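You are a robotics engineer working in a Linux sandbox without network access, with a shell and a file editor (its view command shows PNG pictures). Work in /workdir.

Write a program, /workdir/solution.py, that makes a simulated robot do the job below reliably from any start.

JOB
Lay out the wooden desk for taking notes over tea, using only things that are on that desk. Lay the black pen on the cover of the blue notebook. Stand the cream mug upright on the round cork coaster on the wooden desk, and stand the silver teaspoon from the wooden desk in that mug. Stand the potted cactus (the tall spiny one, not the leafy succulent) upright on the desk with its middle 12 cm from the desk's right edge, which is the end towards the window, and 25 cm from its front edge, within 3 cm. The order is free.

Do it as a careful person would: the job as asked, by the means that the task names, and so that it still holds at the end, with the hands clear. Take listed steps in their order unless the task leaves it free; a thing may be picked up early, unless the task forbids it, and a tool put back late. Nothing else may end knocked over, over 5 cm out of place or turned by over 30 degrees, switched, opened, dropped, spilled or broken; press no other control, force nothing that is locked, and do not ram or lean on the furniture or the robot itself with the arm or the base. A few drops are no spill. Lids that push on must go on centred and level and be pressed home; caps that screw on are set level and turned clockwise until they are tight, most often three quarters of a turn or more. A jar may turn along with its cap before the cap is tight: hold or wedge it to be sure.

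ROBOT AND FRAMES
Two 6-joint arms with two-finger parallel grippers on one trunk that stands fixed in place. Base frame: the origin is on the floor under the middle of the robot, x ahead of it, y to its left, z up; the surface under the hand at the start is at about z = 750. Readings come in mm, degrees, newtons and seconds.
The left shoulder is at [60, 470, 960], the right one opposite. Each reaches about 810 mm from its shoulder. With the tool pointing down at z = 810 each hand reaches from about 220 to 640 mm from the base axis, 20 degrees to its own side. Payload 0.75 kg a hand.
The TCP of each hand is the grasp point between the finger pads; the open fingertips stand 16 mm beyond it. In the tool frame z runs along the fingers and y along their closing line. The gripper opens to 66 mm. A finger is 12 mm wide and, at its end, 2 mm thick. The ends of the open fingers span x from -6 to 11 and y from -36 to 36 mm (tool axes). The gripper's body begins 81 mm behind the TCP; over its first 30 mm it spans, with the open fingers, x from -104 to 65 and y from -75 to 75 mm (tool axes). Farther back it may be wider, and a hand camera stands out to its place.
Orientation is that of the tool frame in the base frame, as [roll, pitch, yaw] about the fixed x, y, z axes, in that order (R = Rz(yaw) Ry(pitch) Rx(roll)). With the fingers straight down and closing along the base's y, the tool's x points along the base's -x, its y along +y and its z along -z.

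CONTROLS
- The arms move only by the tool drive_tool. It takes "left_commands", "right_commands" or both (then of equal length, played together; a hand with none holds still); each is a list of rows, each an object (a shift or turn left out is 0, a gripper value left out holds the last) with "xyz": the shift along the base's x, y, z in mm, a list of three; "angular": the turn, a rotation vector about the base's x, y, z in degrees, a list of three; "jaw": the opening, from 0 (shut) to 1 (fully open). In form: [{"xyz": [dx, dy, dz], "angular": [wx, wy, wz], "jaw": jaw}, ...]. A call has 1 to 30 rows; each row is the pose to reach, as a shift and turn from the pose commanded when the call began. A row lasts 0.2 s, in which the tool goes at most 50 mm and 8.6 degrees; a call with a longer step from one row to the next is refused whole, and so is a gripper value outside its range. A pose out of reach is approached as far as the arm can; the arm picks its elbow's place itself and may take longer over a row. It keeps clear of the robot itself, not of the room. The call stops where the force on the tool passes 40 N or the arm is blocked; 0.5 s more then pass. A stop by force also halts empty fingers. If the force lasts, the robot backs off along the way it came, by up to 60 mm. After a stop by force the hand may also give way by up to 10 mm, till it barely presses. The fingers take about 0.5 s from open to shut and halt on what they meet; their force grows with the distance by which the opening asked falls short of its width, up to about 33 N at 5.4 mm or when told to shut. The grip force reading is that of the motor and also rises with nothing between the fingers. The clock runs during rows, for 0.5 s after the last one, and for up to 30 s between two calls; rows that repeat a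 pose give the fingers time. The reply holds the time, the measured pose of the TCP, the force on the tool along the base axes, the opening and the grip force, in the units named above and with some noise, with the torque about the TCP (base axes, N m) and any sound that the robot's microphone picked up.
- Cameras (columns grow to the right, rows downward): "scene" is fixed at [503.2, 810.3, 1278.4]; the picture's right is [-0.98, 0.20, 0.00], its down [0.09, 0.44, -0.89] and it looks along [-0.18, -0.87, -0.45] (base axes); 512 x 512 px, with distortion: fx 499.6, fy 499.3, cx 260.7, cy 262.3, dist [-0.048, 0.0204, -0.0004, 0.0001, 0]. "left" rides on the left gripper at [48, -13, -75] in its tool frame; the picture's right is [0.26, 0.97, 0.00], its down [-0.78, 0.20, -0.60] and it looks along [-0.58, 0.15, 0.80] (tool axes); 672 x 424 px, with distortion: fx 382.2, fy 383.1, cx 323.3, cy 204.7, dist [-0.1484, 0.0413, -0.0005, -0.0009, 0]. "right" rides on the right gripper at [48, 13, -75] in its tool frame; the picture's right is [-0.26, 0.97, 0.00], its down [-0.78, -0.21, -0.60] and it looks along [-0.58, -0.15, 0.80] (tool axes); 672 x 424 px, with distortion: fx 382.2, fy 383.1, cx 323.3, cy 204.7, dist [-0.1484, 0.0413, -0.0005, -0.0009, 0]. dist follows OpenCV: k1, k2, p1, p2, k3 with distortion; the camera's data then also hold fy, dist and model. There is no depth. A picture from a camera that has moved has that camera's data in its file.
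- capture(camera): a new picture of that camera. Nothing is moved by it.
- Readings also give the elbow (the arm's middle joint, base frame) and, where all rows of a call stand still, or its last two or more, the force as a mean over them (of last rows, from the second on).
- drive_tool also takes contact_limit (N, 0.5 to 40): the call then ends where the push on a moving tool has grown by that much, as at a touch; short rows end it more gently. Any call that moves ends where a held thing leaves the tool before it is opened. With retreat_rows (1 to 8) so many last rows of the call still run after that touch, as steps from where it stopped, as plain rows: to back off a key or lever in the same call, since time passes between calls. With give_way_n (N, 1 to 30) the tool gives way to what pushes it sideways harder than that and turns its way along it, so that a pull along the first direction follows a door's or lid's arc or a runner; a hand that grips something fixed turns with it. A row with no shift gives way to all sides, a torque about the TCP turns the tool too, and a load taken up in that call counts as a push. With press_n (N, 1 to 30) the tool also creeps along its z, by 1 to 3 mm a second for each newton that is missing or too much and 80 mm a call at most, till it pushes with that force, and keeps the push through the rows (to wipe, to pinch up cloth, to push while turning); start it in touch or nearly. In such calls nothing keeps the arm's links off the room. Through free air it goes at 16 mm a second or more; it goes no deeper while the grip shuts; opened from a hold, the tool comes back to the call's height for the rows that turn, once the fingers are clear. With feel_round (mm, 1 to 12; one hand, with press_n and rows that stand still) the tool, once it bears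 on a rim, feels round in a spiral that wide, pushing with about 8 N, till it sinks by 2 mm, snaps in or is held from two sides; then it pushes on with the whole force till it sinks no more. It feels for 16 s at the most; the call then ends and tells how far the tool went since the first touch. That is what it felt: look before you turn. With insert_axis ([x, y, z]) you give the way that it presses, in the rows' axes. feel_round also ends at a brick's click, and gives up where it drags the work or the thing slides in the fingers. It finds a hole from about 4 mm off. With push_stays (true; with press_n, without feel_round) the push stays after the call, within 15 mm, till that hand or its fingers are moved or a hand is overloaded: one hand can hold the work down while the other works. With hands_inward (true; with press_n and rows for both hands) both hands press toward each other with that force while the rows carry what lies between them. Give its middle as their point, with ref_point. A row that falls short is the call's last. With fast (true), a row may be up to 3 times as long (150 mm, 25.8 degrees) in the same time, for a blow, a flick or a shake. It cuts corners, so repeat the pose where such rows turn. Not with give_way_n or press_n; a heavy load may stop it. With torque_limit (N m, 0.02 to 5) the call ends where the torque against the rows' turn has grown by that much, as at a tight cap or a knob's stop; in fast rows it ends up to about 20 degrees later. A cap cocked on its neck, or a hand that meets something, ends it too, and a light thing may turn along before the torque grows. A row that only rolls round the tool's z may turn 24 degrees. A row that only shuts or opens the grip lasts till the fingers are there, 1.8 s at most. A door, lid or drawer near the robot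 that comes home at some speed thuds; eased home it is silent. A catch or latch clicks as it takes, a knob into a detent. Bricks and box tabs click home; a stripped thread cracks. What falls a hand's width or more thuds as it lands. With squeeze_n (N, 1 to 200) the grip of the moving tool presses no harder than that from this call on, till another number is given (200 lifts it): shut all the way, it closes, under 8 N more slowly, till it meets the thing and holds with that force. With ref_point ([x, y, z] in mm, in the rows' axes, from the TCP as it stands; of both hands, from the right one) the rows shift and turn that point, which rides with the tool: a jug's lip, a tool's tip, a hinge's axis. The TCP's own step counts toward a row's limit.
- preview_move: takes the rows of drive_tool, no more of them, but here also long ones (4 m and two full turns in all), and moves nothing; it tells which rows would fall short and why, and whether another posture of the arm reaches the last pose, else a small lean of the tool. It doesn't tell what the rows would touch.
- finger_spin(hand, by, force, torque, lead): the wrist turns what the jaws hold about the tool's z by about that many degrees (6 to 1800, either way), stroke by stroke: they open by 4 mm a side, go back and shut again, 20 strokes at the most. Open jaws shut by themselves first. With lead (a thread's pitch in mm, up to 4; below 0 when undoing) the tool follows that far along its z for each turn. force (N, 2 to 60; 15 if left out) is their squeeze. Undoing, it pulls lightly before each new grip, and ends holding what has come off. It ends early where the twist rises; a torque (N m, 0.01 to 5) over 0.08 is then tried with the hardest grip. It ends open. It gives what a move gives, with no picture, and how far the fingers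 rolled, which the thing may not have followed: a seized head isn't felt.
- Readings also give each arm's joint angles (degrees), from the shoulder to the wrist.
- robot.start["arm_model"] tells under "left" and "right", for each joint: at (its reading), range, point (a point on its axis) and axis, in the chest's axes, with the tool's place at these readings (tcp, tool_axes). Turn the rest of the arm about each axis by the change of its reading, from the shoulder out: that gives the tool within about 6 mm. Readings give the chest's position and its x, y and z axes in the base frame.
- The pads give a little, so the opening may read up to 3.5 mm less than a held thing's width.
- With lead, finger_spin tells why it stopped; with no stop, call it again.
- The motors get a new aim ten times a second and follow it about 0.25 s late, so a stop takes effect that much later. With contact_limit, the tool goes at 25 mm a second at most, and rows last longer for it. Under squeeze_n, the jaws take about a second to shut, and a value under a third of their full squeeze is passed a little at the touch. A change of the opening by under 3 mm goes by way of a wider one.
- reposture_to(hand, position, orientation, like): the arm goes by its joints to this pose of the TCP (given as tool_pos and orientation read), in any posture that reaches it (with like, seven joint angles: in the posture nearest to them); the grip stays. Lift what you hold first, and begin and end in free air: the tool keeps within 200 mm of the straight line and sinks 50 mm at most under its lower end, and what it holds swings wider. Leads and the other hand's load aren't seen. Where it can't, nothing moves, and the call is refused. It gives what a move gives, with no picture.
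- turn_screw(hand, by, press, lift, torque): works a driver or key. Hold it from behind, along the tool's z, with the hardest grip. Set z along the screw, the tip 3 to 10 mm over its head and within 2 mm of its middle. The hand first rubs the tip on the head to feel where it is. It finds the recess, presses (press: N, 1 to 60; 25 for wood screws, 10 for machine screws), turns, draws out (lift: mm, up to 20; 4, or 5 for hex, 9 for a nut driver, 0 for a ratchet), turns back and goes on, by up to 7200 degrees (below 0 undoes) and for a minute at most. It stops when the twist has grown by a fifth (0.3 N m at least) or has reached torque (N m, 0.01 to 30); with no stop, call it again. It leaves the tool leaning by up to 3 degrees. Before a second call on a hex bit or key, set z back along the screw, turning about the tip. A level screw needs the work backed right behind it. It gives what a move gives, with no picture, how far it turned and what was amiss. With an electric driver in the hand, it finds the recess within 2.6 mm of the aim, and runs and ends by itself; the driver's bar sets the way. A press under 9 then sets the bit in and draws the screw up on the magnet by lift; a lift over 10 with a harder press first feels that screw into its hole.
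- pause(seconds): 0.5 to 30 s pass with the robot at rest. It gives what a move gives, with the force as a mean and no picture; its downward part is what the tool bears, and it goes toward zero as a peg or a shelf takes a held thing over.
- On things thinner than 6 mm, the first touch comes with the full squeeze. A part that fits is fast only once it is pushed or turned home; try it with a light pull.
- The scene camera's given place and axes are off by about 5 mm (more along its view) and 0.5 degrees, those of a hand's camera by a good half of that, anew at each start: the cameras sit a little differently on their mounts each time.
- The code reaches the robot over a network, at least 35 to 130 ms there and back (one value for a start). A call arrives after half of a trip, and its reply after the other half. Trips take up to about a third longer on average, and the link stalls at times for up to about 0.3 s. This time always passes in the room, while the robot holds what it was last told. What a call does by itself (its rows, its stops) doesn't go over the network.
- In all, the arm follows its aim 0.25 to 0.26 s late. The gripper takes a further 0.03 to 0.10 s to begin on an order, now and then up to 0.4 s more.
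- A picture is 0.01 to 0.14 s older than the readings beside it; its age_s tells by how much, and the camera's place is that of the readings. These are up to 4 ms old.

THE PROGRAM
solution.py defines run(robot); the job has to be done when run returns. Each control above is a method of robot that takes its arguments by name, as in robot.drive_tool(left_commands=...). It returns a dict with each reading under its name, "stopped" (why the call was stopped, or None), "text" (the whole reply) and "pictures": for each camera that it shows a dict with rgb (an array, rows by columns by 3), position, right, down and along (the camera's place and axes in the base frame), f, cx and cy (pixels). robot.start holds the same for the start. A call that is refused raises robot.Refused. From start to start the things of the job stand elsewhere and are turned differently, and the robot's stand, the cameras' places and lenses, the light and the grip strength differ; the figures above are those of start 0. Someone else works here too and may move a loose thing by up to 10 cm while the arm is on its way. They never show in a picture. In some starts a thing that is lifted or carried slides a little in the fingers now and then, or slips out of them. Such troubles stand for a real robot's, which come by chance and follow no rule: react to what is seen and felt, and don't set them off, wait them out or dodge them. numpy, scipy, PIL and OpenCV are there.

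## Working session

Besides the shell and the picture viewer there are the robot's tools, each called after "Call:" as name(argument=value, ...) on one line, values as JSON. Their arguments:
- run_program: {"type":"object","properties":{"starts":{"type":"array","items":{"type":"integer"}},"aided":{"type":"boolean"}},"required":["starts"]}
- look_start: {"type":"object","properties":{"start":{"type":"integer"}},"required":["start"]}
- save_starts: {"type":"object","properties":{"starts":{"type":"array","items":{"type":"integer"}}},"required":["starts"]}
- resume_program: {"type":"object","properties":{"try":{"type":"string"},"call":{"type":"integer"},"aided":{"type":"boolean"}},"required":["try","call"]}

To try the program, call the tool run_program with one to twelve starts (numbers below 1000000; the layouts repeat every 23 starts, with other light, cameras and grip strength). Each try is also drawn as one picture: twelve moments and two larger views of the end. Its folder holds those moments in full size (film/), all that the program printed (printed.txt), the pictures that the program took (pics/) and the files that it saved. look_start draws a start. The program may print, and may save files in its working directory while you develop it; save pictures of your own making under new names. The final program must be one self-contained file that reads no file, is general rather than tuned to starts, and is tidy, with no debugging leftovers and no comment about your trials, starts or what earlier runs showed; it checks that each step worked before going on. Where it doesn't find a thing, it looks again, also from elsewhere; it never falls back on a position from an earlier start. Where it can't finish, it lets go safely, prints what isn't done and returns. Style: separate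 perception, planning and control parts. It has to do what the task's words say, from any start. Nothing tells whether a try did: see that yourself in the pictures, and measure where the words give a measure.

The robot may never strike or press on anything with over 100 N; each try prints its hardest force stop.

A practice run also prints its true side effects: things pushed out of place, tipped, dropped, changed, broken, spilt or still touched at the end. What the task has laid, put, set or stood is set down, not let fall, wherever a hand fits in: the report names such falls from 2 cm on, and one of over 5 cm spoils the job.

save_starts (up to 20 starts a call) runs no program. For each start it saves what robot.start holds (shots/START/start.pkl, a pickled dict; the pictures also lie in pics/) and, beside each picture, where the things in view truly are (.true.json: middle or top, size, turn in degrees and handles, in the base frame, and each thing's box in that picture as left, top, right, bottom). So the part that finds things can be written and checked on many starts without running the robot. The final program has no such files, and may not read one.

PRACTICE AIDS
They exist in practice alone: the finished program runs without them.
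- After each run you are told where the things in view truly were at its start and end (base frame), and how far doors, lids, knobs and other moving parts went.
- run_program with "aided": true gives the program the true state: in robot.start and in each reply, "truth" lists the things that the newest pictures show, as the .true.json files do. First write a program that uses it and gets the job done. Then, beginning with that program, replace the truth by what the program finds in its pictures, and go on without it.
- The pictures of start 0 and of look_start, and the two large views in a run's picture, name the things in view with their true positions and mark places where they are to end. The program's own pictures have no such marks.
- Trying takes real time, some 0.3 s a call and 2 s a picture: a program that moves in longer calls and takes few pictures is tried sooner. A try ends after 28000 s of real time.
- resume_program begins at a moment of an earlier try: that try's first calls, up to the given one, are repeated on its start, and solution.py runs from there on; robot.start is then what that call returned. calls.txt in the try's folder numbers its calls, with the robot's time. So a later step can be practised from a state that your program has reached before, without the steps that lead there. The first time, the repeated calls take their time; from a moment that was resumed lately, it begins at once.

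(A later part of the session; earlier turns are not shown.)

```bash
cd /workdir && ls . src dev runs && wc -l src/* && cat src/p0* src/p1* src/p2*
```

```text
.:
dev
pics
runs
shots
solution.py
src
start0
view

dev:
an.py
ba0.py
build.sh
common.py
devtail.py
fitmodel.py
kin.py
meas.py
mos0.npy
mos23.npy
mos46.npy
probe2.py
probe3.py
probe4.py
refgrain.pkl
showlog.py
sol.py
survey_opt.py
t10.py
t2.py
t3.py
t4.py
t5.py
t6.py
t7.py
t8.py
t9.py
t_cal.py
t_mos.py
true0.pkl
true23.pkl
true46.pkl
truth_poses.pkl

runs:
003_start9
004_start0
005_start0
005_start23
005_start46
006_start46
007_start46
008_start1
008_start10
008_start11
008_start12
008_start2
008_start3
008_start4
008_start5
008_start6
008_start7
008_start8
008_start9
009_start0
009_start2

src:
p0_head.py
p1_kin.py
p2_view.py
p3_things.py
p4_room.py
p5_plan.py
p6_control.py
p7_job.py
   19 src/p0_head.py
  133 src/p1_kin.py
  250 src/p2_view.py
  269 src/p3_things.py
  233 src/p4_room.py
  401 src/p5_plan.py
  105 src/p6_control.py
  348 src/p7_job.py
 1758 total
"""Lays out the desk: pen on the notebook, mug on the coaster, teaspoon in the mug, cactus in its place.

Parts: geometry and kinematics, perception, planning, control, and the job itself.
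Lengths are in mm and angles in radians unless a name says otherwise; places are in the base frame.
"""
import copy
import itertools
from collections import namedtuple

import cv2
import numpy as np
from scipy.optimize import least_squares
from scipy.spatial.transform import Rotation

HANDS = ("left", "right")
DESK_Z = 750.0
rad = np.radians


# ======================================================================================================
# Geometry and kinematics
# ======================================================================================================

SHOULDER = {"left": np.array([60.0, 470.0, 960.0]), "right": np.array([60.0, -470.0, 960.0])}
UPPER_ARM, UPPER_ARM_BEND = np.hypot(300, 59.55), np.arctan2(59.55, 300)
FOREARM, HAND_LENGTH = 300.0, 199.7
JOINT_RANGE = rad([[-175, -104, 2, -175, -105, -175], [175, 70, 178, 175, 126, 175]])
FULL_GAP, FINGERTIP = 66.0, 16.0
TRUNK_LOW, TRUNK_HIGH = np.array([-150.0, -610.0, 773.0]), np.array([171.0, 610.0, 833.0])
UP = np.array([0.0, 0.0, 1.0])


def turn(axis, angle):
    """Rotation matrices about axis 0, 1 or 2 for an array of angles."""
    c, s = np.cos(angle), np.sin(angle)
    i, j = (axis + 1) % 3, (axis + 2) % 3
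    m = np.zeros(np.shape(angle) + (3, 3))
    m[..., axis, axis] = 1
    m[..., i, i], m[..., i, j], m[..., j, i], m[..., j, j] = c, -s, s, c
    return m


def frame(axes=np.eye(3), origin=(0, 0, 0)):
    """Homogeneous transforms from arrays of rotations and origins."""
    axes, origin = np.asarray(axes, float), np.asarray(origin, float)
    m = np.zeros(np.broadcast_shapes(axes.shape[:-2], origin.shape[:-1]) + (4, 4))
    m[..., :3, :3], m[..., :3, 3], m[..., 3, 3] = axes, origin, 1
    return m


def upright(x, y, yaw=0.0, z=DESK_Z):
    return frame(turn(2, yaw), np.stack(np.broadcast_arrays(x, y, z), -1))


def shifted(pose, shift):
    return frame(pose[..., :3, :3], pose[..., :3, 3] + shift)


def transform(pose, points):
    return np.asarray(points, float) @ np.swapaxes(pose[..., :3, :3], -1, -2) + pose[..., None, :3, 3]


def inverse(pose):
    return np.linalg.inv(pose)


def yaw_of(pose):
    return np.arctan2(pose[1, 0], pose[0, 0])


def norm(vectors):
    return np.sqrt(np.sum(np.square(vectors), -1))


def unit(vectors):
    return vectors / np.maximum(norm(vectors), 1e-9)[..., None]


def turn_between(a, b):
    """Rotation vector, in base axes, that takes pose a to pose b."""
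    return Rotation.from_matrix(b[..., :3, :3] @ np.swapaxes(a[..., :3, :3], -1, -2)).as_rotvec()


def tool_axes(heading, tilt, roll=0.0):
    """Fingers down, leaning by tilt so that they point toward heading, then rolled about themselves."""
    return turn(2, heading) @ turn(1, -np.asarray(tilt)) @ np.diag([-1.0, 1.0, -1.0]) @ turn(2, roll)


def combinations(*choices):
    """Every combination of the given values, as one flat array for each argument."""
    return [a.ravel() for a in np.meshgrid(*[np.asarray(c, float) for c in choices], indexing="ij")]


def ring(radius, z, count=24):
    a = np.arange(count) * 2 * np.pi / count
    return np.stack([radius * np.cos(a), radius * np.sin(a), np.full(count, float(z))], -1)


def box_corners(low, high):
    return np.array(list(itertools.product(*zip(low, high))), float)


class ArmModel:
    """Kinematics of one arm in terms of its joint readings, given its shoulder's frame and the joints' zero errors."""

    def __init__(self, shoulder, zeros=0.0):
        self.shoulder, self.zeros = shoulder, zeros

    def chain(self, joints):
        """Elbow, wrist and tool pose for an array of joint vectors."""
        q = np.moveaxis(joints + self.zeros, -1, 0)
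        waist = self.shoulder[:3, :3] @ turn(2, q[0])
        elbow = self.shoulder[:3, 3] + (waist @ turn(1, q[1] + UPPER_ARM_BEND))[..., 2] * UPPER_ARM
        forearm = waist @ turn(1, q[1] + q[2])
        wrist = elbow + forearm[..., 2] * FOREARM
        axes = forearm @ turn(2, q[3]) @ turn(1, q[4]) @ turn(2, q[5])
        return elbow, wrist, frame(axes, wrist + axes[..., 2] * HAND_LENGTH)

    def pose(self, joints):
        return self.chain(joints)[2]

    def solve(self, pose):
        """Joint vectors (elbow up, wrist bent forward) for an array of tool poses; NaN where out of reach."""
        pose = inverse(self.shoulder) @ pose
        wrist = pose[..., :3, 3] - pose[..., :3, 2] * HAND_LENGTH
        reach = norm(wrist)
        with np.errstate(invalid="ignore"):
            bend = np.arccos((reach ** 2 - UPPER_ARM ** 2 - FOREARM ** 2) / (2 * UPPER_ARM * FOREARM))
        waist = np.arctan2(wrist[..., 1], wrist[..., 0])
        lean = np.arccos(wrist[..., 2] / reach) - np.arctan2(FOREARM * np.sin(bend), UPPER_ARM + FOREARM * np.cos(bend))
        m = np.swapaxes(turn(2, waist) @ turn(1, lean + bend), -1, -2) @ pose[..., :3, :3]
        q = [waist, lean - UPPER_ARM_BEND, bend + UPPER_ARM_BEND, np.arctan2(m[..., 1, 2], m[..., 0, 2]),
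             np.arccos(np.clip(m[..., 2, 2], -1, 1)), np.arctan2(m[..., 2, 1], -m[..., 2, 0])]
        return np.stack(q, -1) - self.zeros


NOMINAL_ARM = {hand: ArmModel(frame(origin=SHOULDER[hand])) for hand in HANDS}


def read_pose(reply, hand):
    axes = Rotation.from_euler("xyz", reply[hand + "_orientation"], degrees=True).as_matrix()
    return frame(axes, reply[hand + "_tool_pos"])


def finger_corners(gap, side):
    """Corners of the hull of one finger in the tool frame."""
    corners = np.array([(-2.1, 0, 16), (8.9, 0, 16), (-2.1, 2, 16), (8.9, 2, 16),
                        (-25, 2, -50), (27, 2, -50), (-15, 31, -45), (19, 31, -45)], float)
    corners[:, 1] = side * (corners[:, 1] + gap / 2)
    return corners


# ======================================================================================================
# Perception: pictures and self-calibration
# ======================================================================================================

def ramp(value, low, high):
    return np.clip((value - low) / (high - low), 0, 1)


def blur(image, sigma):
    return cv2.GaussianBlur(image, (0, 0), sigma)


def stated_pose(picture):
    u, _, v = np.linalg.svd(np.array([picture["right"], picture["down"], picture["along"]], float).T)
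    return frame(u @ v, picture["position"])


class Grid:
    """A level raster: rows run along the base's x and columns along its y."""

    def __init__(self, low, high, step):
        self.low, self.step = np.array(low, float), step
        self.shape = tuple(int(n) for n in np.ceil((np.array(high) - self.low) / step))

    def place(self, cells):
        return self.low + np.asarray(cells) * self.step

    def places(self):
        return self.place(np.moveaxis(np.indices(self.shape), 0, -1))

    def cell(self, places):
        return (np.asarray(places)[..., :2] - self.low) / self.step


class View:
    """One picture without lens distortion, the pose of its camera, and the pixels that show the room."""

    def __init__(self, camera, picture):
        self.camera, self.joints = camera, None
        self.pose = self.stated = stated_pose(picture)
        rgb = np.asarray(picture["rgb"], np.uint8)
        lens = np.array([[picture["f"], 0, picture["cx"]], [0, picture.get("fy", picture["f"]), picture["cy"]], [0, 0, 1]])
        border = (np.array(rgb.shape[1::-1]) * 0.07).astype(int)
        self.size = tuple(int(n) for n in np.array(rgb.shape[1::-1]) + 2 * border)
        self.lens = lens.copy()
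        self.lens[:2, 2] += border
        distortion = np.asarray(picture.get("dist", np.zeros(5)), float)
        maps = cv2.initUndistortRectifyMap(lens, distortion, None, self.lens, self.size, cv2.CV_32FC1)
        self.rgb = cv2.remap(rgb, *maps, cv2.INTER_CUBIC, borderMode=cv2.BORDER_REPLICATE)
        self.clear = cv2.remap(np.full(rgb.shape[:2], 255, np.uint8), *maps, cv2.INTER_NEAREST)

    @property
    def eye(self):
        return self.pose[:3, 3]

    def project(self, points):
        """Pixels of points; those behind the camera land far outside the picture."""
        seen = (points - self.eye) @ (self.pose[:3, :3] @ self.lens.T)
        return np.where(seen[..., 2:] > 1, seen[..., :2] / np.maximum(seen[..., 2:], 1), -1e4)

    def sample(self, image, pixels):
        """Values of an image of this view at pixels; zero outside it."""
        flat = np.clip(pixels, -9, 9999).reshape(-1, 2).astype(np.float32)
        padded = np.pad(flat, ((0, -len(flat) % 256), (0, 0))).reshape(-1, 256, 2)
        values = cv2.remap(image, padded, None, cv2.INTER_LINEAR)
        return values.reshape((-1,) + image.shape[2:])[:len(flat)].reshape(pixels.shape[:-1] + image.shape[2:])

    def from_above(self, image, grid, z):
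        """An image of this view as it falls on a grid at height z."""
        plane = np.array([[0, grid.step, 0], [grid.step, 0, 0], np.append(grid.low, z) - self.eye]).T
        mapping = self.lens @ self.pose[:3, :3].T @ plane
        flat = cv2.warpPerspective(image, mapping, grid.shape[::-1], flags=cv2.INTER_LINEAR | cv2.WARP_INVERSE_MAP)
        rows, columns = np.ogrid[:grid.shape[0], :grid.shape[1]]
        flat[mapping[2, 0] * columns < 1 - mapping[2, 1] * rows - mapping[2, 2]] = 0
        return flat

    def cover(self, corners, margin=0):
        """Mask of the pixels behind the convex hull of some points."""
        depth = (corners - self.eye) @ self.pose[:3, 2] - 5
        front, back = np.nonzero((depth[:, None] > 0) & (depth[None] <= 0))
        share = (depth[front] / (depth[front] - depth[back]))[:, None]
        points = np.vstack([corners[depth > 0], corners[front] + share * (corners[back] - corners[front])])
        mask = np.zeros(self.size[::-1], np.uint8)
        if len(points):
            hull = cv2.convexHull(np.round(self.project(points)).astype(np.int32))
            cv2.fillPoly(mask, [hull], 255)
            if margin:
                cv2.polylines(mask, [hull], True, 255, 2 * margin)
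        return mask > 0

    def hide(self, corners, margin):
        self.clear[self.cover(corners, margin)] = 0

    def hide_spheres(self, spheres):
        seen = transform(inverse(self.pose), spheres[:, :3])
        for pixel, centre, radius in zip(self.project(spheres[:, :3]), seen, spheres[:, 3] + 6):
            if centre[2] > max(radius, 0.4 * norm(centre)):
                size = self.lens[0, 0] * radius * norm(centre) / centre[2] ** 2
                cv2.circle(self.clear, (int(pixel[0]), int(pixel[1])), int(size), 0, -1)

    def without(self, things):
        """The clear pixels that show neither the trunk nor one of these things."""
        clear = self.clear.copy()
        for hull in [box_corners(TRUNK_LOW - [8, 8, 2], TRUNK_HIGH + 8)] + [h for t in things for h in t.hulls()]:
            clear[self.cover(hull, 3)] = 0
        return clear

    def shades(self, sigma=0.8):
        """Log brightness, redness (red over green) and yellowness (green over blue) of every pixel."""
        red, green, blue = cv2.split(np.log(blur(self.rgb.astype(np.float32), sigma) + 6))
        return cv2.merge([(red + green + blue) / 3, red - green, green - blue])


Grain = namedtuple("Grain", "view pose texture mask")


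class Calibration:
    """Learns the joints' zero errors and how the cameras sit, by matching the desk's grain between views."""

    GRID = Grid((110, -620), (850, 600), 1.0)
    PATCH = 20
    ARM_SPREAD = np.r_[rad([0.8, 0.5, 0.5, 2.5, 2.5, 3]),   # joint zeros
                       2, 2, 5, rad([0.3, 0.3, 0.3]),       # the camera on its mount
                       6, 4, 1.5, rad([0.3, 0.3, 0.01])]    # the arm on the trunk
    SPREAD = np.r_[ARM_SPREAD, ARM_SPREAD, 4, 4, 8, rad([0.4] * 3)]
    SLOT = {"left": np.arange(18), "right": np.arange(18, 36), "scene": np.arange(36, 42)}

    def __init__(self, start):
        self.stated_mount = {h: inverse(read_pose(start, h)) @ stated_pose(start["pictures"][h]) for h in HANDS}
        self.errors = np.zeros(len(self.SPREAD))
        self.views, self.matches = [], []

    def arm(self, hand, nudge=0.0):
        errors = self.errors[self.SLOT[hand]] + nudge
        return ArmModel(frame(origin=SHOULDER[hand]) @ self._slip(errors[12:]), errors[:6])

    def mount(self, hand):
        """Pose of a hand's camera in its tool frame."""
        return self.stated_mount[hand] @ self._slip(self.errors[self.SLOT[hand][6:12]])

    @staticmethod
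    def _slip(errors):
        return frame(Rotation.from_rotvec(errors[3:]).as_matrix(), errors[:3])

    def camera_pose(self, view, nudge=0.0):
        errors = self.errors[self.SLOT[view.camera]] + nudge
        if view.camera == "scene":
            return view.stated @ self._slip(errors)
        return self.arm(view.camera, nudge).pose(view.joints) @ self.stated_mount[view.camera] @ self._slip(errors[6:12])

    def learn(self, views):
        """Calibrates afresh from these views, with ever narrower searches."""
        self.views = list(views)
        self._rematch(45, 44, (20, 12, 8, 5, 3, 2, 1.5, 1))
        self._rematch(12, 36, (3, 2, 1, 0.7))
        self.polish()

    def polish(self, things=()):
        """A last narrow round, in which the things known by now are not taken for desk."""
        self._rematch(5, 30, (1, 0.5, 0.4, 0.4), things)

    def extend(self, view, things):
        """Takes one more view into the calibration, so that it also holds at that posture."""
        grain = self._grain(view, things)
        self.views.append(view)
        self.matches += [m for other in self.grains for m in self._match(grain, other, 6, 24)]
        self._adjust((2, 1, 0.5, 0.4))

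    def _rematch(self, reach, spacing, tolerances, things=()):
        self.grains = [self._grain(view, things) for view in self.views]
        self.matches = [m for a, b in itertools.combinations(self.grains, 2) for m in self._match(a, b, reach, spacing)]
        self._adjust(tolerances)

    def _grain(self, view, things):
        """The view's bare wood on the desk plane, as texture of even contrast."""
        shades = view.shades(2.0)
        wood = (view.without(things) > 0) & (shades[..., 1] > 0.16) & (shades[..., 2] > 0.12)
        wood = cv2.erode(wood.astype(np.uint8) * 255, np.ones((7, 7), np.uint8))
        mask = (view.from_above(wood, self.GRID, DESK_Z) > 250).astype(np.float32)
        grey = np.log(view.from_above(view.rgb.sum(-1, dtype=np.float32), self.GRID, DESK_Z) + 12)

        def smooth(image, sigma):
            return blur(image * mask, sigma) / (blur(mask, sigma) + 1e-4)

        grain = smooth(grey, 0.9) - smooth(grey, 3.5)
        return Grain(view, view.pose, grain * mask / np.sqrt(smooth(grain * grain, 6) + 1e-5), mask > 0)

    def _match(self, first, second, reach, spacing):
        """Rays of two views that meet on the same patches of wood, and in which directions each patch is telling."""
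        half, wide = self.PATCH, self.PATCH + reach
        shared = cv2.blur(np.float32(first.mask & second.mask), (2 * half + 1,) * 2)
        cells_a, cells_b, weights = [], [], []
        for row, column in np.argwhere(shared[wide:-wide:spacing, wide:-wide:spacing] > 0.8) * spacing + wide:
            patch = first.texture[row - half:row + half + 1, column - half:column + half + 1]
            window = second.texture[row - wide:row + wide + 1, column - wide:column + wide + 1]
            likeness = cv2.matchTemplate(window, patch, cv2.TM_CCORR) / (np.sum(patch * patch) + 1)
            _, best, _, (j, i) = cv2.minMaxLoc(likeness)
            if best < 0.42 or min(i, j) < 1 or max(i, j) >= 2 * reach:
                continue
            near = likeness[i - 1:i + 2, j - 1:j + 2].astype(float)
            twist = (near[0, 2] + near[2, 0] - near[0, 0] - near[2, 2]) / 4
            curve = np.array([[3 * best - near[:, 1].sum(), twist], [twist, 3 * best - near[1].sum()]])
            sharpness, directions = np.linalg.eigh(curve)
            if sharpness[0] <= 1e-4:
                continue
            fine = np.linalg.solve(curve, [near[2, 1] - near[0, 1], near[1, 2] - near[1, 0]]) / 2
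            cells_a.append((row, column))
            cells_b.append(np.array([row + i, column + j]) - reach + np.clip(fine, -1, 1))
            weights.append(np.sqrt(sharpness / sharpness[1])[:, None] * directions.T)
        if len(weights) < 3:
            return []
        rays = [transform(inverse(grain.pose), np.c_[self.GRID.place(cells), np.full(len(cells), DESK_Z)])
                for grain, cells in ((first, cells_a), (second, cells_b))]
        return [((first.view, rays[0]), (second.view, rays[1]), np.array(weights))]

    def _sensitivity(self, view):
        """How the camera of a view shifts and turns with each of the errors."""
        slot = self.SLOT[view.camera]
        nudged = np.array([self.camera_pose(view, nudge) for nudge in np.eye(len(slot)) * 1e-5])
        motion = np.zeros((6, len(self.errors)))
        motion[:, slot] = np.c_[nudged[:, :3, 3] - view.eye, turn_between(view.pose, nudged)].T / 1e-5
        return motion

    @staticmethod
    def _land(view, rays):
        """Where rays meet the desk, and how that changes as the camera shifts and turns."""
        rays = rays @ view.pose[:3, :3].T
        rays = rays * (DESK_Z - view.eye[2]) / rays[:, 2:]
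        shift = np.concatenate([np.tile(np.eye(2), (len(rays), 1, 1)), -(rays[:, :2] / rays[:, 2:])[..., None]], 2)
        return (view.eye + rays)[:, :2], np.concatenate([shift, np.cross(rays[:, None], shift)], 2)

    def _adjust(self, tolerances):
        """Robust Gauss-Newton steps on the errors, one for each tolerance."""
        for tolerance in tolerances:
            motion = {view: self._sensitivity(view) for view in self.views}
            normal, slope = np.diag(self.SPREAD ** -2.0), self.errors / self.SPREAD ** 2
            for a, b, weights in self.matches:
                (place_a, change_a), (place_b, change_b) = self._land(*a), self._land(*b)
                miss = np.einsum("nij,nj->ni", weights, place_a - place_b) / tolerance
                trust = 1 / (1 + np.sum(miss ** 2, 1))
                change = weights @ (change_a @ motion[a[0]] - change_b @ motion[b[0]]) / tolerance
                change = (change * trust[:, None, None]).reshape(-1, len(self.errors))
                normal += change.T @ change
                slope += change.T @ (miss * trust[:, None]).ravel()
            self.errors = self.errors - np.linalg.solve(normal, slope)
            self.normal = normal
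            for view in self.views:
                view.pose = self.camera_pose(view)
```

```bash
cd /workdir && cat src/p3*
```

```text
# ======================================================================================================
# Perception: the things on the desk
# ======================================================================================================

class Part:
    """A convex piece of a thing: points of its hull in the thing's frame, and its colour."""

    def __init__(self, colour, points, is_round=False, crisp=True, telling=True, fringe=0.0):
        self.colour, self.points = colour, np.array(points, float)
        self.is_round, self.crisp, self.telling, self.fringe = is_round, crisp, telling, fringe


def lathe(colour, profile, **traits):
    return Part(colour, np.vstack([ring(radius, z, 40) for radius, z in profile]), is_round=True, **traits)


def block(colour, low, high):
    return Part(colour, box_corners(low, high))


def strip(colour, stations, **traits):
    """A piece that is symmetric about the xz plane, given as (x, half width, z)."""
    return Part(colour, [(x, side * half, z) for x, half, z in stations for side in (-1, 1)], **traits)


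MUG_RADIUS, MUG_WALL, MUG_FLOOR, MUG_HEIGHT = 39.0, 4.0, 7.0, 95.0
SPOON_TIP = np.array([70.0, 0.0, 9.0])
MUG_HANDLE_LINE = np.array([(44 + 28 * np.cos(a), 0, 52 + 28 * np.sin(a)) for a in rad(np.arange(-75, 76, 15))])
COASTER_HEIGHT, NOTEBOOK_HEIGHT = 6.0, 13.0
SHAPES = {
    "mug": [lathe("pale", [(34, 0), (38, 6), (MUG_RADIUS, 20), (MUG_RADIUS, MUG_HEIGHT)]),
            strip("pale", [(39, 6, 19), (62, 6, 24), (77, 6, 44), (77, 6, 62), (62, 6, 81), (39, 6, 85)],
                  crisp=False, telling=False)],
    "cactus": [lathe("pale", [(22, 0), (29.5, 57)]),
               lathe("green", [(15, 57), (16, 105), (9, 123)], crisp=False, fringe=5)],
    "notebook": [block("blue", (-75, -105, 10), (77, 105, NOTEBOOK_HEIGHT))],
    "coaster": [lathe("cork", [(49.5, 3), (49.5, COASTER_HEIGHT)])],
    "pen": [Part("grey", [(x, y, 5 + z) for radius, at in ((4, -70), (5, -60), (5, 52), (2, 70))
                          for y, z, x in ring(radius, at, 12)])],
    "spoon": [strip("grey", [(50 + 20 * np.cos(a), 14.5 * np.sin(a), 9) for a in np.linspace(0, np.pi, 11)]),
              strip("grey", [(-70, 2, 2), (-65, 4.5, 2), (-50, 4.5, 3), (-20, 2.8, 7), (20, 1.8, 13)])],
}
YAWS = {"notebook": rad(np.arange(0, 180, 5)), "pen": rad(np.arange(0, 180, 4)), "spoon": rad(np.arange(0, 360, 4))}


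class Thing:
    """A thing at a pose, with how well the pictures bear that out (support) and how much of it they show (seen)."""

    def __init__(self, name, pose, parts=None, support=0.0, seen=0.0):
        self.name, self.pose, self.parts = name, pose, parts or SHAPES[name]
        self.support, self.seen, self.score = support, seen, 0.0

    @property
    def place(self):
        return self.pose[:3, 3]

    def hulls(self):
        return [transform(self.pose, part.points) for part in self.parts]


def colour_evidence(shades, colour):
    """How much each pixel looks like a colour, from 0 to 1."""
    bright, red, yellow = np.moveaxis(shades, -1, 0)
    if colour == "wood":
        return ramp(red, 0.14, 0.27) * ramp(yellow, 0.1, 0.3)
    if colour == "cork":
        return ramp(red, 0.04, 0.1) * ramp(red, 0.29, 0.2) * ramp(yellow - red, 0.03, 0.11) * ramp(bright, 3.6, 4.6)
    if colour == "blue":
        return ramp(yellow, -0.08, -0.22) * ramp(bright, 3.3, 3.9)
    if colour == "green":
        return ramp(yellow - red, 0.2, 0.36) * ramp(red, -0.05, -0.16) * ramp(yellow, -0.06, 0.04)
    if colour == "pale":
        return ramp(red, 0.17, 0.1) * ramp(red, -0.2, -0.12) * ramp(yellow - red, 0.0, 0.1) * ramp(bright, 2.6, 4.4)
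    return ramp(red, 0.25, 0.08) * ramp(yellow, -0.35, -0.12)


class Sight:
    """A view made ready for finding things in it, with the known things that stand in the way left out."""

    def __init__(self, view):
        self.view, self.shades, self.clear = view, view.shades(), view.without(())

    def leave_out(self, things):
        self.clear = self.view.without(things)

    def shows(self, pixels):
        return self.view.sample(self.clear, pixels) > 250

    def evidence(self, pixels, colour):
        return colour_evidence(self.view.sample(self.shades, pixels), colour)


def mosaic(sights, colour, grid, z):
    """Mean evidence of a colour on a level grid, and the number of views of each cell."""
    total, count = np.zeros(grid.shape, np.float32), np.zeros(grid.shape, np.float32)
    for sight in sights:
        shown = sight.view.from_above(sight.clear, grid, z) > 250
        total += shown * colour_evidence(sight.view.from_above(sight.shades, grid, z), colour)
        count += shown
    return total / np.maximum(count, 1), count


def footprint_kernels(points, step):
    """Filters for the inside of a footprint and for the bands on its two sides."""
    half = int((np.abs(points[:, :2]).max() + 14) / step) + 1
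    inside = np.zeros((2 * half + 1,) * 2, np.uint8)
    hull = cv2.convexHull(np.round((points[:, 1::-1] * 0.92 / step + half) * 16).astype(np.int32))
    cv2.fillConvexPoly(inside, hull, 1, shift=4)
    away = cv2.distanceTransform(1 - inside, cv2.DIST_L2, 5) * step
    band = (away > 2.5) & (away < 12)
    across = np.linalg.eigh(np.cov(points[:, :2].T))[1][:, 0]
    side = np.tensordot(across, np.indices(inside.shape) - half, 1) > 0
    return [(kernel / kernel.sum()).astype(np.float32) for kernel in (inside, band & side, band & ~side)]


def likely_poses(name, sights, grid, allowed, rests, count):
    """The places where the thing's colours fill its footprint and stop at its border, best first."""
    mosaics, best, best_rest = {}, np.zeros(grid.shape), np.zeros(grid.shape, int)
    for index, rest in enumerate(rests):
        scores = []
        for part in SHAPES[name]:
            points = transform(rest, part.points)
            low, high = points[:, 2].min(), points[:, 2].max()
            kernels = footprint_kernels(points, grid.step)
            for share in () if not part.telling else (0.15, 0.7) if high - low > 30 else (0.5,):
                key = part.colour, round(low + share * (high - low))
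                if key not in mosaics:
                    mean, views = mosaic(sights, part.colour, grid, key[1])
                    weight = views / (views + 0.2)
                    mosaics[key] = cv2.merge([mean * weight, weight])
                inside, *bands = [cv2.filter2D(mosaics[key], -1, k, borderType=cv2.BORDER_CONSTANT) for k in kernels]
                around = [(band[..., 0] + 0.01) / (band[..., 1] + 0.03) for band in bands]
                around = np.maximum(*around) if part.colour == "grey" else 0.35 * (around[0] + around[1])
                scores.append(np.maximum(inside[..., 0] - inside[..., 1] * around, 1e-3))
        score = np.exp(np.mean(np.log(scores), 0))
        best_rest[score > best] = index
        best = np.maximum(best, score)
    places = grid.places()
    best = best * allowed(places)
    poses = []
    while len(poses) < count and best.max() > 0.05:
        cell = np.unravel_index(best.argmax(), grid.shape)
        poses.append((best[cell], shifted(rests[best_rest[cell]], np.append(places[cell], 0))))
        best[norm(places - places[cell]) < 22] = 0
    return poses


def outline(thing, view, spacing=4.0):
    """Points along the thing's silhouette in a view, with their outward directions in the picture."""
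    hulls = thing.hulls()
    flats = [view.project(hull).astype(np.float32) for hull in hulls]
    if min(flat.min() for flat in flats) < -5000:
        return np.zeros((0, 3)), np.zeros((0, 2))
    loops = [cv2.convexHull(flat, returnPoints=False).ravel() for flat in flats]
    points, normals = [], []
    for index, part in enumerate(thing.parts):
        if not part.crisp:
            continue
        corners = hulls[index][np.append(loops[index], loops[index][0])]
        length = np.r_[0, np.cumsum(norm(np.diff(corners, axis=0)))]
        along = np.arange(0, length[-1], spacing)
        here, ahead = [np.stack([np.interp(along + d, length, c) for c in corners.T], -1) for d in (0, 0.2)]
        pixels = view.project(here)
        tangent = unit(view.project(ahead) - pixels)
        free = np.ones(len(here), bool)
        for other in set(range(len(hulls))) - {index}:
            polygon = flats[other][loops[other]]
            free &= [cv2.pointPolygonTest(polygon, (float(u), float(v)), True) < -2 for u, v in pixels]
        points.append(here[free])
        normals.append(tangent[free][:, ::-1] * [1, -1])
    return np.vstack(points), np.vstack(normals)


EDGE_OFFSETS = np.arange(-14, 14.01, 0.25)


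def edge_profiles(thing, sight):
    """Edge strength across each shown point of the outline, and how x, y and yaw move the point across it."""
    view = sight.view
    points, normals = outline(thing, view)
    total, pixels = len(points), view.project(points)
    shown = sight.shows(pixels + 3 * normals) & sight.shows(pixels - 3 * normals) if total else np.zeros(0, bool)
    if shown.sum() < 6:
        return None
    points, normals, pixels = points[shown], normals[shown], pixels[shown]
    scale = view.lens[0, 0] / ((points - view.eye) @ view.pose[:3, 2])
    across = pixels[:, None] + EDGE_OFFSETS[:, None] * (scale[:, None] * normals)[:, None]
    inner, outer = across - 1.6 * normals[:, None], across + 1.6 * normals[:, None]
    jump = norm((view.sample(sight.shades, inner) - view.sample(sight.shades, outer)) / [0.4, 0.09, 0.2])
    colour = thing.parts[0].colour
    fits = np.maximum(sight.evidence(inner, colour), sight.evidence(inner - 2.5 * normals[:, None], colour))
    strength = jump ** 2 / (1 + jump ** 2) * (0.25 + 0.75 * fits) * sight.shows(outer) * sight.shows(inner)
    motions = [[1, 0, 0], [0, 1, 0], np.cross(UP, points - thing.place) / 70]
    slopes = np.stack([np.sum((view.project(points + m) - pixels) * normals, 1) / scale for m in motions], -1)
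    return strength, slopes, np.sqrt(scale), len(points) / total


def fit_outline(thing, sights):
    """Shifts and turns the thing till its outline lies on edges in the pictures."""
    turns = not thing.parts[0].is_round or thing.pose[2, 2] < 0.9
    for span in (9.0, 3.0, 1.2):
        profiles = [p for p in (edge_profiles(thing, sight) for sight in sights) if p]
        if not profiles:
            return Thing(thing.name, thing.pose)
        strength, slopes, weights = [np.concatenate([p[k] for p in profiles]) for k in range(3)]
        steps = np.linspace(-span, span, 13)
        moves = np.stack(combinations(steps, steps, steps[::2] / 2 if turns else [0]), -1)
        columns = np.clip(np.round((moves @ slopes.T - EDGE_OFFSETS[0]) * 4).astype(int), 0, len(EDGE_OFFSETS) - 1)
        votes = strength[np.arange(len(strength)), columns] @ weights / weights.sum()
        x, y, yaw = moves[np.argmax(votes - 1e-4 * norm(moves))]
        pose = frame(turn(2, yaw / 70) @ thing.pose[:3, :3], thing.place + [x, y, 0])
        thing = Thing(thing.name, pose, thing.parts, votes.max(), sum(p[3] for p in profiles))
    return thing


def turn_to_handle(mug, sights, expected_yaw):
    """The upright mug's pose, turned so that its handle lies where the pictures show it."""
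    yaws = rad(np.arange(0, 360, 3))
    poses = upright(*mug.place[:2], yaws, mug.place[2])
    line, left, right = [transform(poses, MUG_HANDLE_LINE + [0, y, 0]) for y in (0, 16, -16)]
    votes = np.zeros(len(yaws)) if expected_yaw is None else 0.5 * np.cos(yaws - expected_yaw)
    for sight in sights:
        view = sight.view
        pixels = view.project(line)
        shown = sight.shows(pixels) & (view.sample(view.cover(mug.hulls()[0], 3).astype(np.uint8), pixels) == 0)
        beside = np.minimum(sight.evidence(view.project(left), "pale"), sight.evidence(view.project(right), "pale"))
        votes += np.sum(shown * (sight.evidence(pixels, "pale") - np.maximum(beside, 0.3)), 1)
    return poses[np.argmax(votes + np.roll(votes, 1) + np.roll(votes, -1))]


def candidates(name, sights, grid, allowed, z=DESK_Z, expected=None):
    """Matches for a thing that rests at height z within a grid, best first."""
    poses = likely_poses(name, sights, grid, allowed, upright(0, 0, YAWS.get(name, np.zeros(1)), z), 3)
    if expected is not None:
        poses.append((0.25, expected))
    found = []
    for likeness, pose in poses:
        thing = fit_outline(Thing(name, pose, [part for part in SHAPES[name] if part.telling]), sights)
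        if name == "mug":
            thing.pose = turn_to_handle(thing, sights, None if expected is None else yaw_of(expected))
        thing.parts, thing.score = SHAPES[name], thing.support * np.sqrt(likeness) * min(thing.seen / 0.6, 1)
        found.append(thing)
    return sorted(found, key=lambda thing: -thing.score)


def spoon_poses_in(mug, headings, leans, tip_offsets, tip_height):
    """Poses of the spoon with its bowl down in the mug, the bowl's tip off the middle toward heading."""
    axes = turn(2, headings) @ turn(1, np.pi / 2 - leans)
    tips = mug.place + turn(2, headings)[..., 0] * tip_offsets[:, None] + tip_height * UP
    return frame(axes, tips) @ frame(origin=-SPOON_TIP)


def find_spoon_in(mug, sights):
    """The spoon, where a thin line rises out of the mug in the pictures; else None."""
    poses = spoon_poses_in(mug, *combinations(rad(np.arange(0, 360, 3)), rad(np.arange(14, 41, 2)), (5, 15, 25)), MUG_FLOOR)
    line = transform(poses, [(x, 0, 4) for x in range(-66, -15, 5)])
    total, count = 0.0, 0.0
    for sight in sights:
        view = sight.view
        across = unit(np.cross(poses[:, None, :3, 0], line - view.eye))
        pixels = [view.project(line + d * across) for d in (0, -8, 8)]
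        middle, left, right = [view.sample(sight.shades, p) / [0.3, 0.07, 0.12] for p in pixels]
        ridge = np.maximum(np.sum((middle - left) * (middle - right), -1), 0)
        shown = sight.shows(pixels[1]) & sight.shows(pixels[2])
        total, count = total + np.sum(shown * ridge / (1 + ridge), 1), count + shown.sum(1)
    votes = total / (count + 3)
    return Thing("spoon", poses[np.argmax(votes)], support=votes.max(), seen=count[np.argmax(votes)] / line.shape[1])
```

```bash
cd /workdir && cat src/p4*
```

```text
# ======================================================================================================
# Perception: the desk and what else stands on it
# ======================================================================================================

DESK_GRID = Grid((-60, -760), (940, 640), 2.0)


class Desk:
    """The desk top: a frame at its front right corner, x along the right edge and y along the front edge."""

    DEPTH = 720.0

    def __init__(self, pose, edges_seen):
        self.pose, self.edges_seen = pose, edges_seen

    def local(self, places):
        return (np.asarray(places)[..., :2] - self.pose[:2, 3]) @ self.pose[:2, :2]

    def holds(self, places, margin=0.0):
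        local = self.local(places)
        return (local > margin).all(-1) & (local[..., 0] < self.DEPTH - margin)

    def point(self, from_front, from_right):
        return transform(self.pose, [[from_front, from_right, 0]])[0]


def desk_surface(grains):
    """Points at which several views agree on the grain, which lie on the desk, and the direction across the grain."""
    total, squares = sum(g.texture for g in grains), sum(g.texture ** 2 for g in grains)
    count = sum(g.mask.astype(np.float32) for g in grains)
    agreement = blur((total ** 2 - squares) / np.maximum(count * (count - 1), 1), 5)
    agreed = cv2.morphologyEx(np.uint8(agreement > 0.3), cv2.MORPH_OPEN, np.ones((25, 25), np.uint8)) > 0
    slopes = np.stack([slope[agreed] for slope in np.gradient(total)])
    across = np.linalg.eigh(slopes @ slopes.T)[1][:, 1]
    return Calibration.GRID.place(np.argwhere(agreed)), np.arctan2(*(across * np.sign(across[0]))[::-1])


def edge_step(sights, pose, axis, offsets):
    """How sharply the wood ends at lines that lie at offsets along one axis of a frame, and how much of each is seen."""
    along = np.arange(0, 700, 4.0)
    local = np.zeros((len(offsets), len(along), 3))
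    local[..., axis], local[..., 1 - axis] = offsets[:, None], along
    total, count = np.zeros(local.shape[:2]), np.zeros(local.shape[:2])
    for sight in sights:
        over_desk = (sight.view.eye - pose[:3, 3]) @ pose[:3, axis] > offsets[:, None] - 20
        inner, outer = [sight.view.project(transform(pose, local) + d * pose[:3, axis]) for d in (4, -4)]
        jump = sight.view.sample(sight.shades, inner) - sight.view.sample(sight.shades, outer)
        shown = sight.shows(inner) & sight.shows(outer) & over_desk
        total += shown * np.clip(jump @ [-0.15, 1, 0.5], -0.25, 0.25)
        count += shown
    seen = np.sum(count > 0, 1)
    return np.sum(total / np.maximum(count, 1), 1) / (seen + 12), seen * 4.0


def find_desk(grains, sights):
    """Finds the front and right edges as the lines, just outside the grain that was seen, at which the wood ends."""
    points, rough_yaw = desk_surface(grains)
    if len(points) < 20000:
        return None
    fits = []
    for yaw in rough_yaw + rad(np.arange(-3, 3.1, 0.4)):
        axes = turn(2, yaw)[:2, :2]
        pose = upright(*axes @ np.percentile(points[::20] @ axes, 0.2, axis=0), yaw)
        edges = []
        for axis in (0, 1):
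            offsets = np.arange(-130, 16, 2.0)
            steps = np.convolve(edge_step(sights, pose, axis, offsets)[0], [0.3, 0.4, 0.3], "same")
            edges.append((steps.max(), offsets[steps.argmax()] if steps.max() > 0.05 else 0.0))
        (front, x), (right, y) = edges
        fits.append((front + right, pose @ frame(origin=(x, y, 0)), (front, right)))
    _, pose, steps = max(fits, key=lambda fit: fit[0])
    note("desk", pose[:2, 3], np.degrees(yaw_of(pose)), steps)
    beyond = [edge_step(sights, pose, axis, np.array([-28.0]))[1][0] for axis in (0, 1)]
    return Desk(pose, [step > 0.05 and length > 80 for step, length in zip(steps, beyond)])


def screen_points(sights):
    """Points of the lit screen, from picture features that two views share."""
    sift, features = cv2.SIFT_create(contrastThreshold=0.02), []
    for sight in sights:
        lit = cv2.blur(colour_evidence(sight.shades, "blue"), (41, 41)) > 0.4
        keys, marks = sift.detectAndCompute(sight.view.rgb, (lit * sight.view.clear).astype(np.uint8))
        if len(keys) > 10:
            rays = np.array([key.pt + (1,) for key in keys]) @ (sight.view.pose[:3, :3] @ inverse(sight.view.lens)).T
            features.append((sight.view.eye, unit(rays), marks))
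    points = [np.zeros((0, 3))]
    for (eye_a, rays_a, marks_a), (eye_b, rays_b, marks_b) in itertools.combinations(features, 2):
        pairs = [m for m, n in cv2.BFMatcher().knnMatch(marks_a, marks_b, k=2) if m.distance < 0.85 * n.distance]
        a, b = rays_a[[m.queryIdx for m in pairs]], rays_b[[m.trainIdx for m in pairs]]
        square = np.cross(a, b)
        sine = np.maximum(norm(square), 1e-6)
        depth = np.sum(np.cross(eye_b - eye_a, b) * square, 1) / sine ** 2
        meet = (np.abs(square @ (eye_b - eye_a)) < 1.5 * sine) & (sine > 0.07) & (depth > 80) & (depth < 1500)
        points.append((eye_a + a * depth[:, None])[meet])
    points = np.vstack(points)
    return points[points[:, 2] > DESK_Z + 60]


def find_monitor(sights):
    """The monitor as an upright slab round the lit screen, or None."""
    points = screen_points(sights)
    if len(points) < 12:
        return None
    lines = [(points[i, :2], unit(points[j, :2] - points[i, :2]))
             for i, j in np.random.default_rng(0).integers(len(points), size=(300, 2)) if norm(points[i] - points[j]) > 30]
    on_screen = max((np.abs((points[:, :2] - p) @ [d[1], -d[0]]) < 5 for p, d in lines), key=np.sum, default=[])
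    if np.sum(on_screen) < 12:
        return None
    middle = points[on_screen, :2].mean(0)
    away = np.linalg.eigh(np.cov(points[on_screen, :2].T))[1][:, 0]
    pose = upright(*middle, np.arctan2(*(away * np.sign(away @ middle))[::-1]))
    along, up = np.arange(-600, 600, 4.0), np.arange(130, 400, 8.0)
    plane = transform(pose, np.stack(combinations([0], along, up), -1)).reshape(len(along), len(up), 3)
    lit = shown = 0
    for sight in sights:
        if (pose[:3, 3] - sight.view.eye) @ pose[:3, 0] > 100:
            pixels = sight.view.project(plane)
            shown, lit = shown + sight.shows(pixels), lit + sight.shows(pixels) * sight.evidence(pixels, "blue")
    columns = along[(lit > 0.5 * shown + 0.1).sum(1) >= 5]
    if len(columns) < 90:
        return None
    return Thing("monitor", pose, [block("blue", (-4, columns.min() - 22, 65), (32, columns.max() + 22, 380))])


def clutter_distances(sights, desk):
    """For each cell of the desk grid, the distance to the nearest part of the desk that something unknown covers."""
    wood, views = mosaic(sights, "wood", DESK_GRID, DESK_Z)
    covered = np.uint8((wood < 0.03) & (views > 0) & desk.holds(DESK_GRID.places()))
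    covered = cv2.morphologyEx(covered, cv2.MORPH_OPEN, np.ones((15, 15), np.uint8))
    return cv2.distanceTransform(1 - covered, cv2.DIST_L2, 5) * DESK_GRID.step


class Scene:
    """What is known of the desk and the things on it; it is kept up to date from pictures."""

    GOOD_SCORE = 0.3

    def __init__(self):
        self.desk = self.monitor = self.clutter = None
        self.things = {}

    def fixtures(self):
        return [self.monitor] if self.monitor else []

    def surface_under(self, name, place):
        """Height of what a thing rests on at a place."""
        notebook, coaster = self.things.get("notebook"), self.things.get("coaster")
        if notebook and name != "notebook" and (np.abs(transform(inverse(notebook.pose), [place])[0, :2]) < (77, 105)).all():
            return DESK_Z + NOTEBOOK_HEIGHT
        if coaster and name not in ("coaster", "notebook") and norm((place - coaster.place)[:2]) < 50:
            return DESK_Z + COASTER_HEIGHT
        return DESK_Z

    def spoon_stands(self):
        return "spoon" in self.things and self.things["spoon"].pose[2, 0] < -0.5

    def _prepare(self, sights, name):
        """Leaves out of the sights whatever could hide the named thing or be taken for it."""
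        others = [thing for other, thing in self.things.items() if other not in (name, "notebook", "coaster")]
        for sight in sights:
            sight.leave_out(others + self.fixtures())

    def _search_desk(self, name, sights):
        self._prepare(sights, name)
        grid = Grid((150, -620), (860, 480), 2.0 if name in ("pen", "spoon") else 3.0)
        found = candidates(name, sights, grid, self.desk.holds)
        note("search", name, [(t.place.round(), round(t.score, 2), round(t.support, 2), round(t.seen, 2)) for t in found])
        return [thing for thing in found if thing.score > self.GOOD_SCORE]

    def take_stock(self, sights):
        """Searches the whole desk for the things that are not known."""
        for name in ("mug", "cactus", "notebook", "coaster"):
            if name not in self.things:
                self.things.update({name: thing for thing in self._search_desk(name, sights)[:1]})
        thin = [self._search_desk(name, sights) + [None] for name in ("pen", "spoon") if name not in self.things]
        choices = [[thing for thing in choice if thing] for choice in itertools.product(*thin)]
        apart = [c for c in choices if len(c) < 2 or abs(transform(inverse(c[0].pose), [c[1].place])[0, 1]) > 8
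                 or norm(c[0].place - c[1].place) > 70]
        self.things.update({thing.name: thing for thing in max(apart, key=lambda c: sum(thing.score for thing in c))})

    def map_clutter(self, sights):
        for sight in sights:
            sight.leave_out(list(self.things.values()) + self.fixtures())
        self.clutter = clutter_distances(sights, self.desk)

    def relocate(self, name, sights, reach=125):
        """Looks for a thing round its last known place; tells whether it was found."""
        last = self.things[name]
        if name == "spoon" and self.spoon_stands():
            return self._relocate_standing_spoon(sights)
        self._prepare(sights, name)
        half = reach + np.abs(last.parts[0].points[:, :2]).max() + 25
        grid, z = Grid(last.place[:2] - half, last.place[:2] + half, 2.0), last.place[2]

        def allowed(places):
            return self.desk.holds(places) & (norm(places - last.place[:2]) < reach)

        for _ in range(2):
            found = candidates(name, sights, grid, allowed, z, last.pose)
            note("relocate", name, last.place.round(), [(t.place.round(1), round(t.score, 2), round(t.support, 2), round(t.seen, 2)) for t in found])
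            found = [thing for thing in found if thing.score > self.GOOD_SCORE
                     or norm(thing.place - last.place) < 12 and thing.support > 0.5 and thing.seen > 0.25]
            if not found:
                return False
            z = self.surface_under(name, found[0].place)
            if abs(z - found[0].place[2]) < 1:
                break
        self.things[name] = found[0]
        return True

    def _relocate_standing_spoon(self, sights):
        for sight in sights:
            sight.leave_out(self.fixtures())
        spoon = find_spoon_in(self.things["mug"], sights)
        note("standing spoon", spoon.place, spoon.support, spoon.seen)
        if spoon.support > 0.4:
            self.things["spoon"] = spoon
        return spoon.support > 0.4

    def gone_from_place(self, names, sights):
        """Those of the things that the pictures show not to be where they were."""
        gone = []
        for name in names:
            if name == "spoon" and self.spoon_stands():
                continue
            self._prepare(sights, name)
            fit = fit_outline(self.things[name], sights)
            if fit.seen > 0.6 and fit.support < 0.33:
                note("gone", name, fit.support, fit.seen)
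                gone.append(name)
        return gone
```

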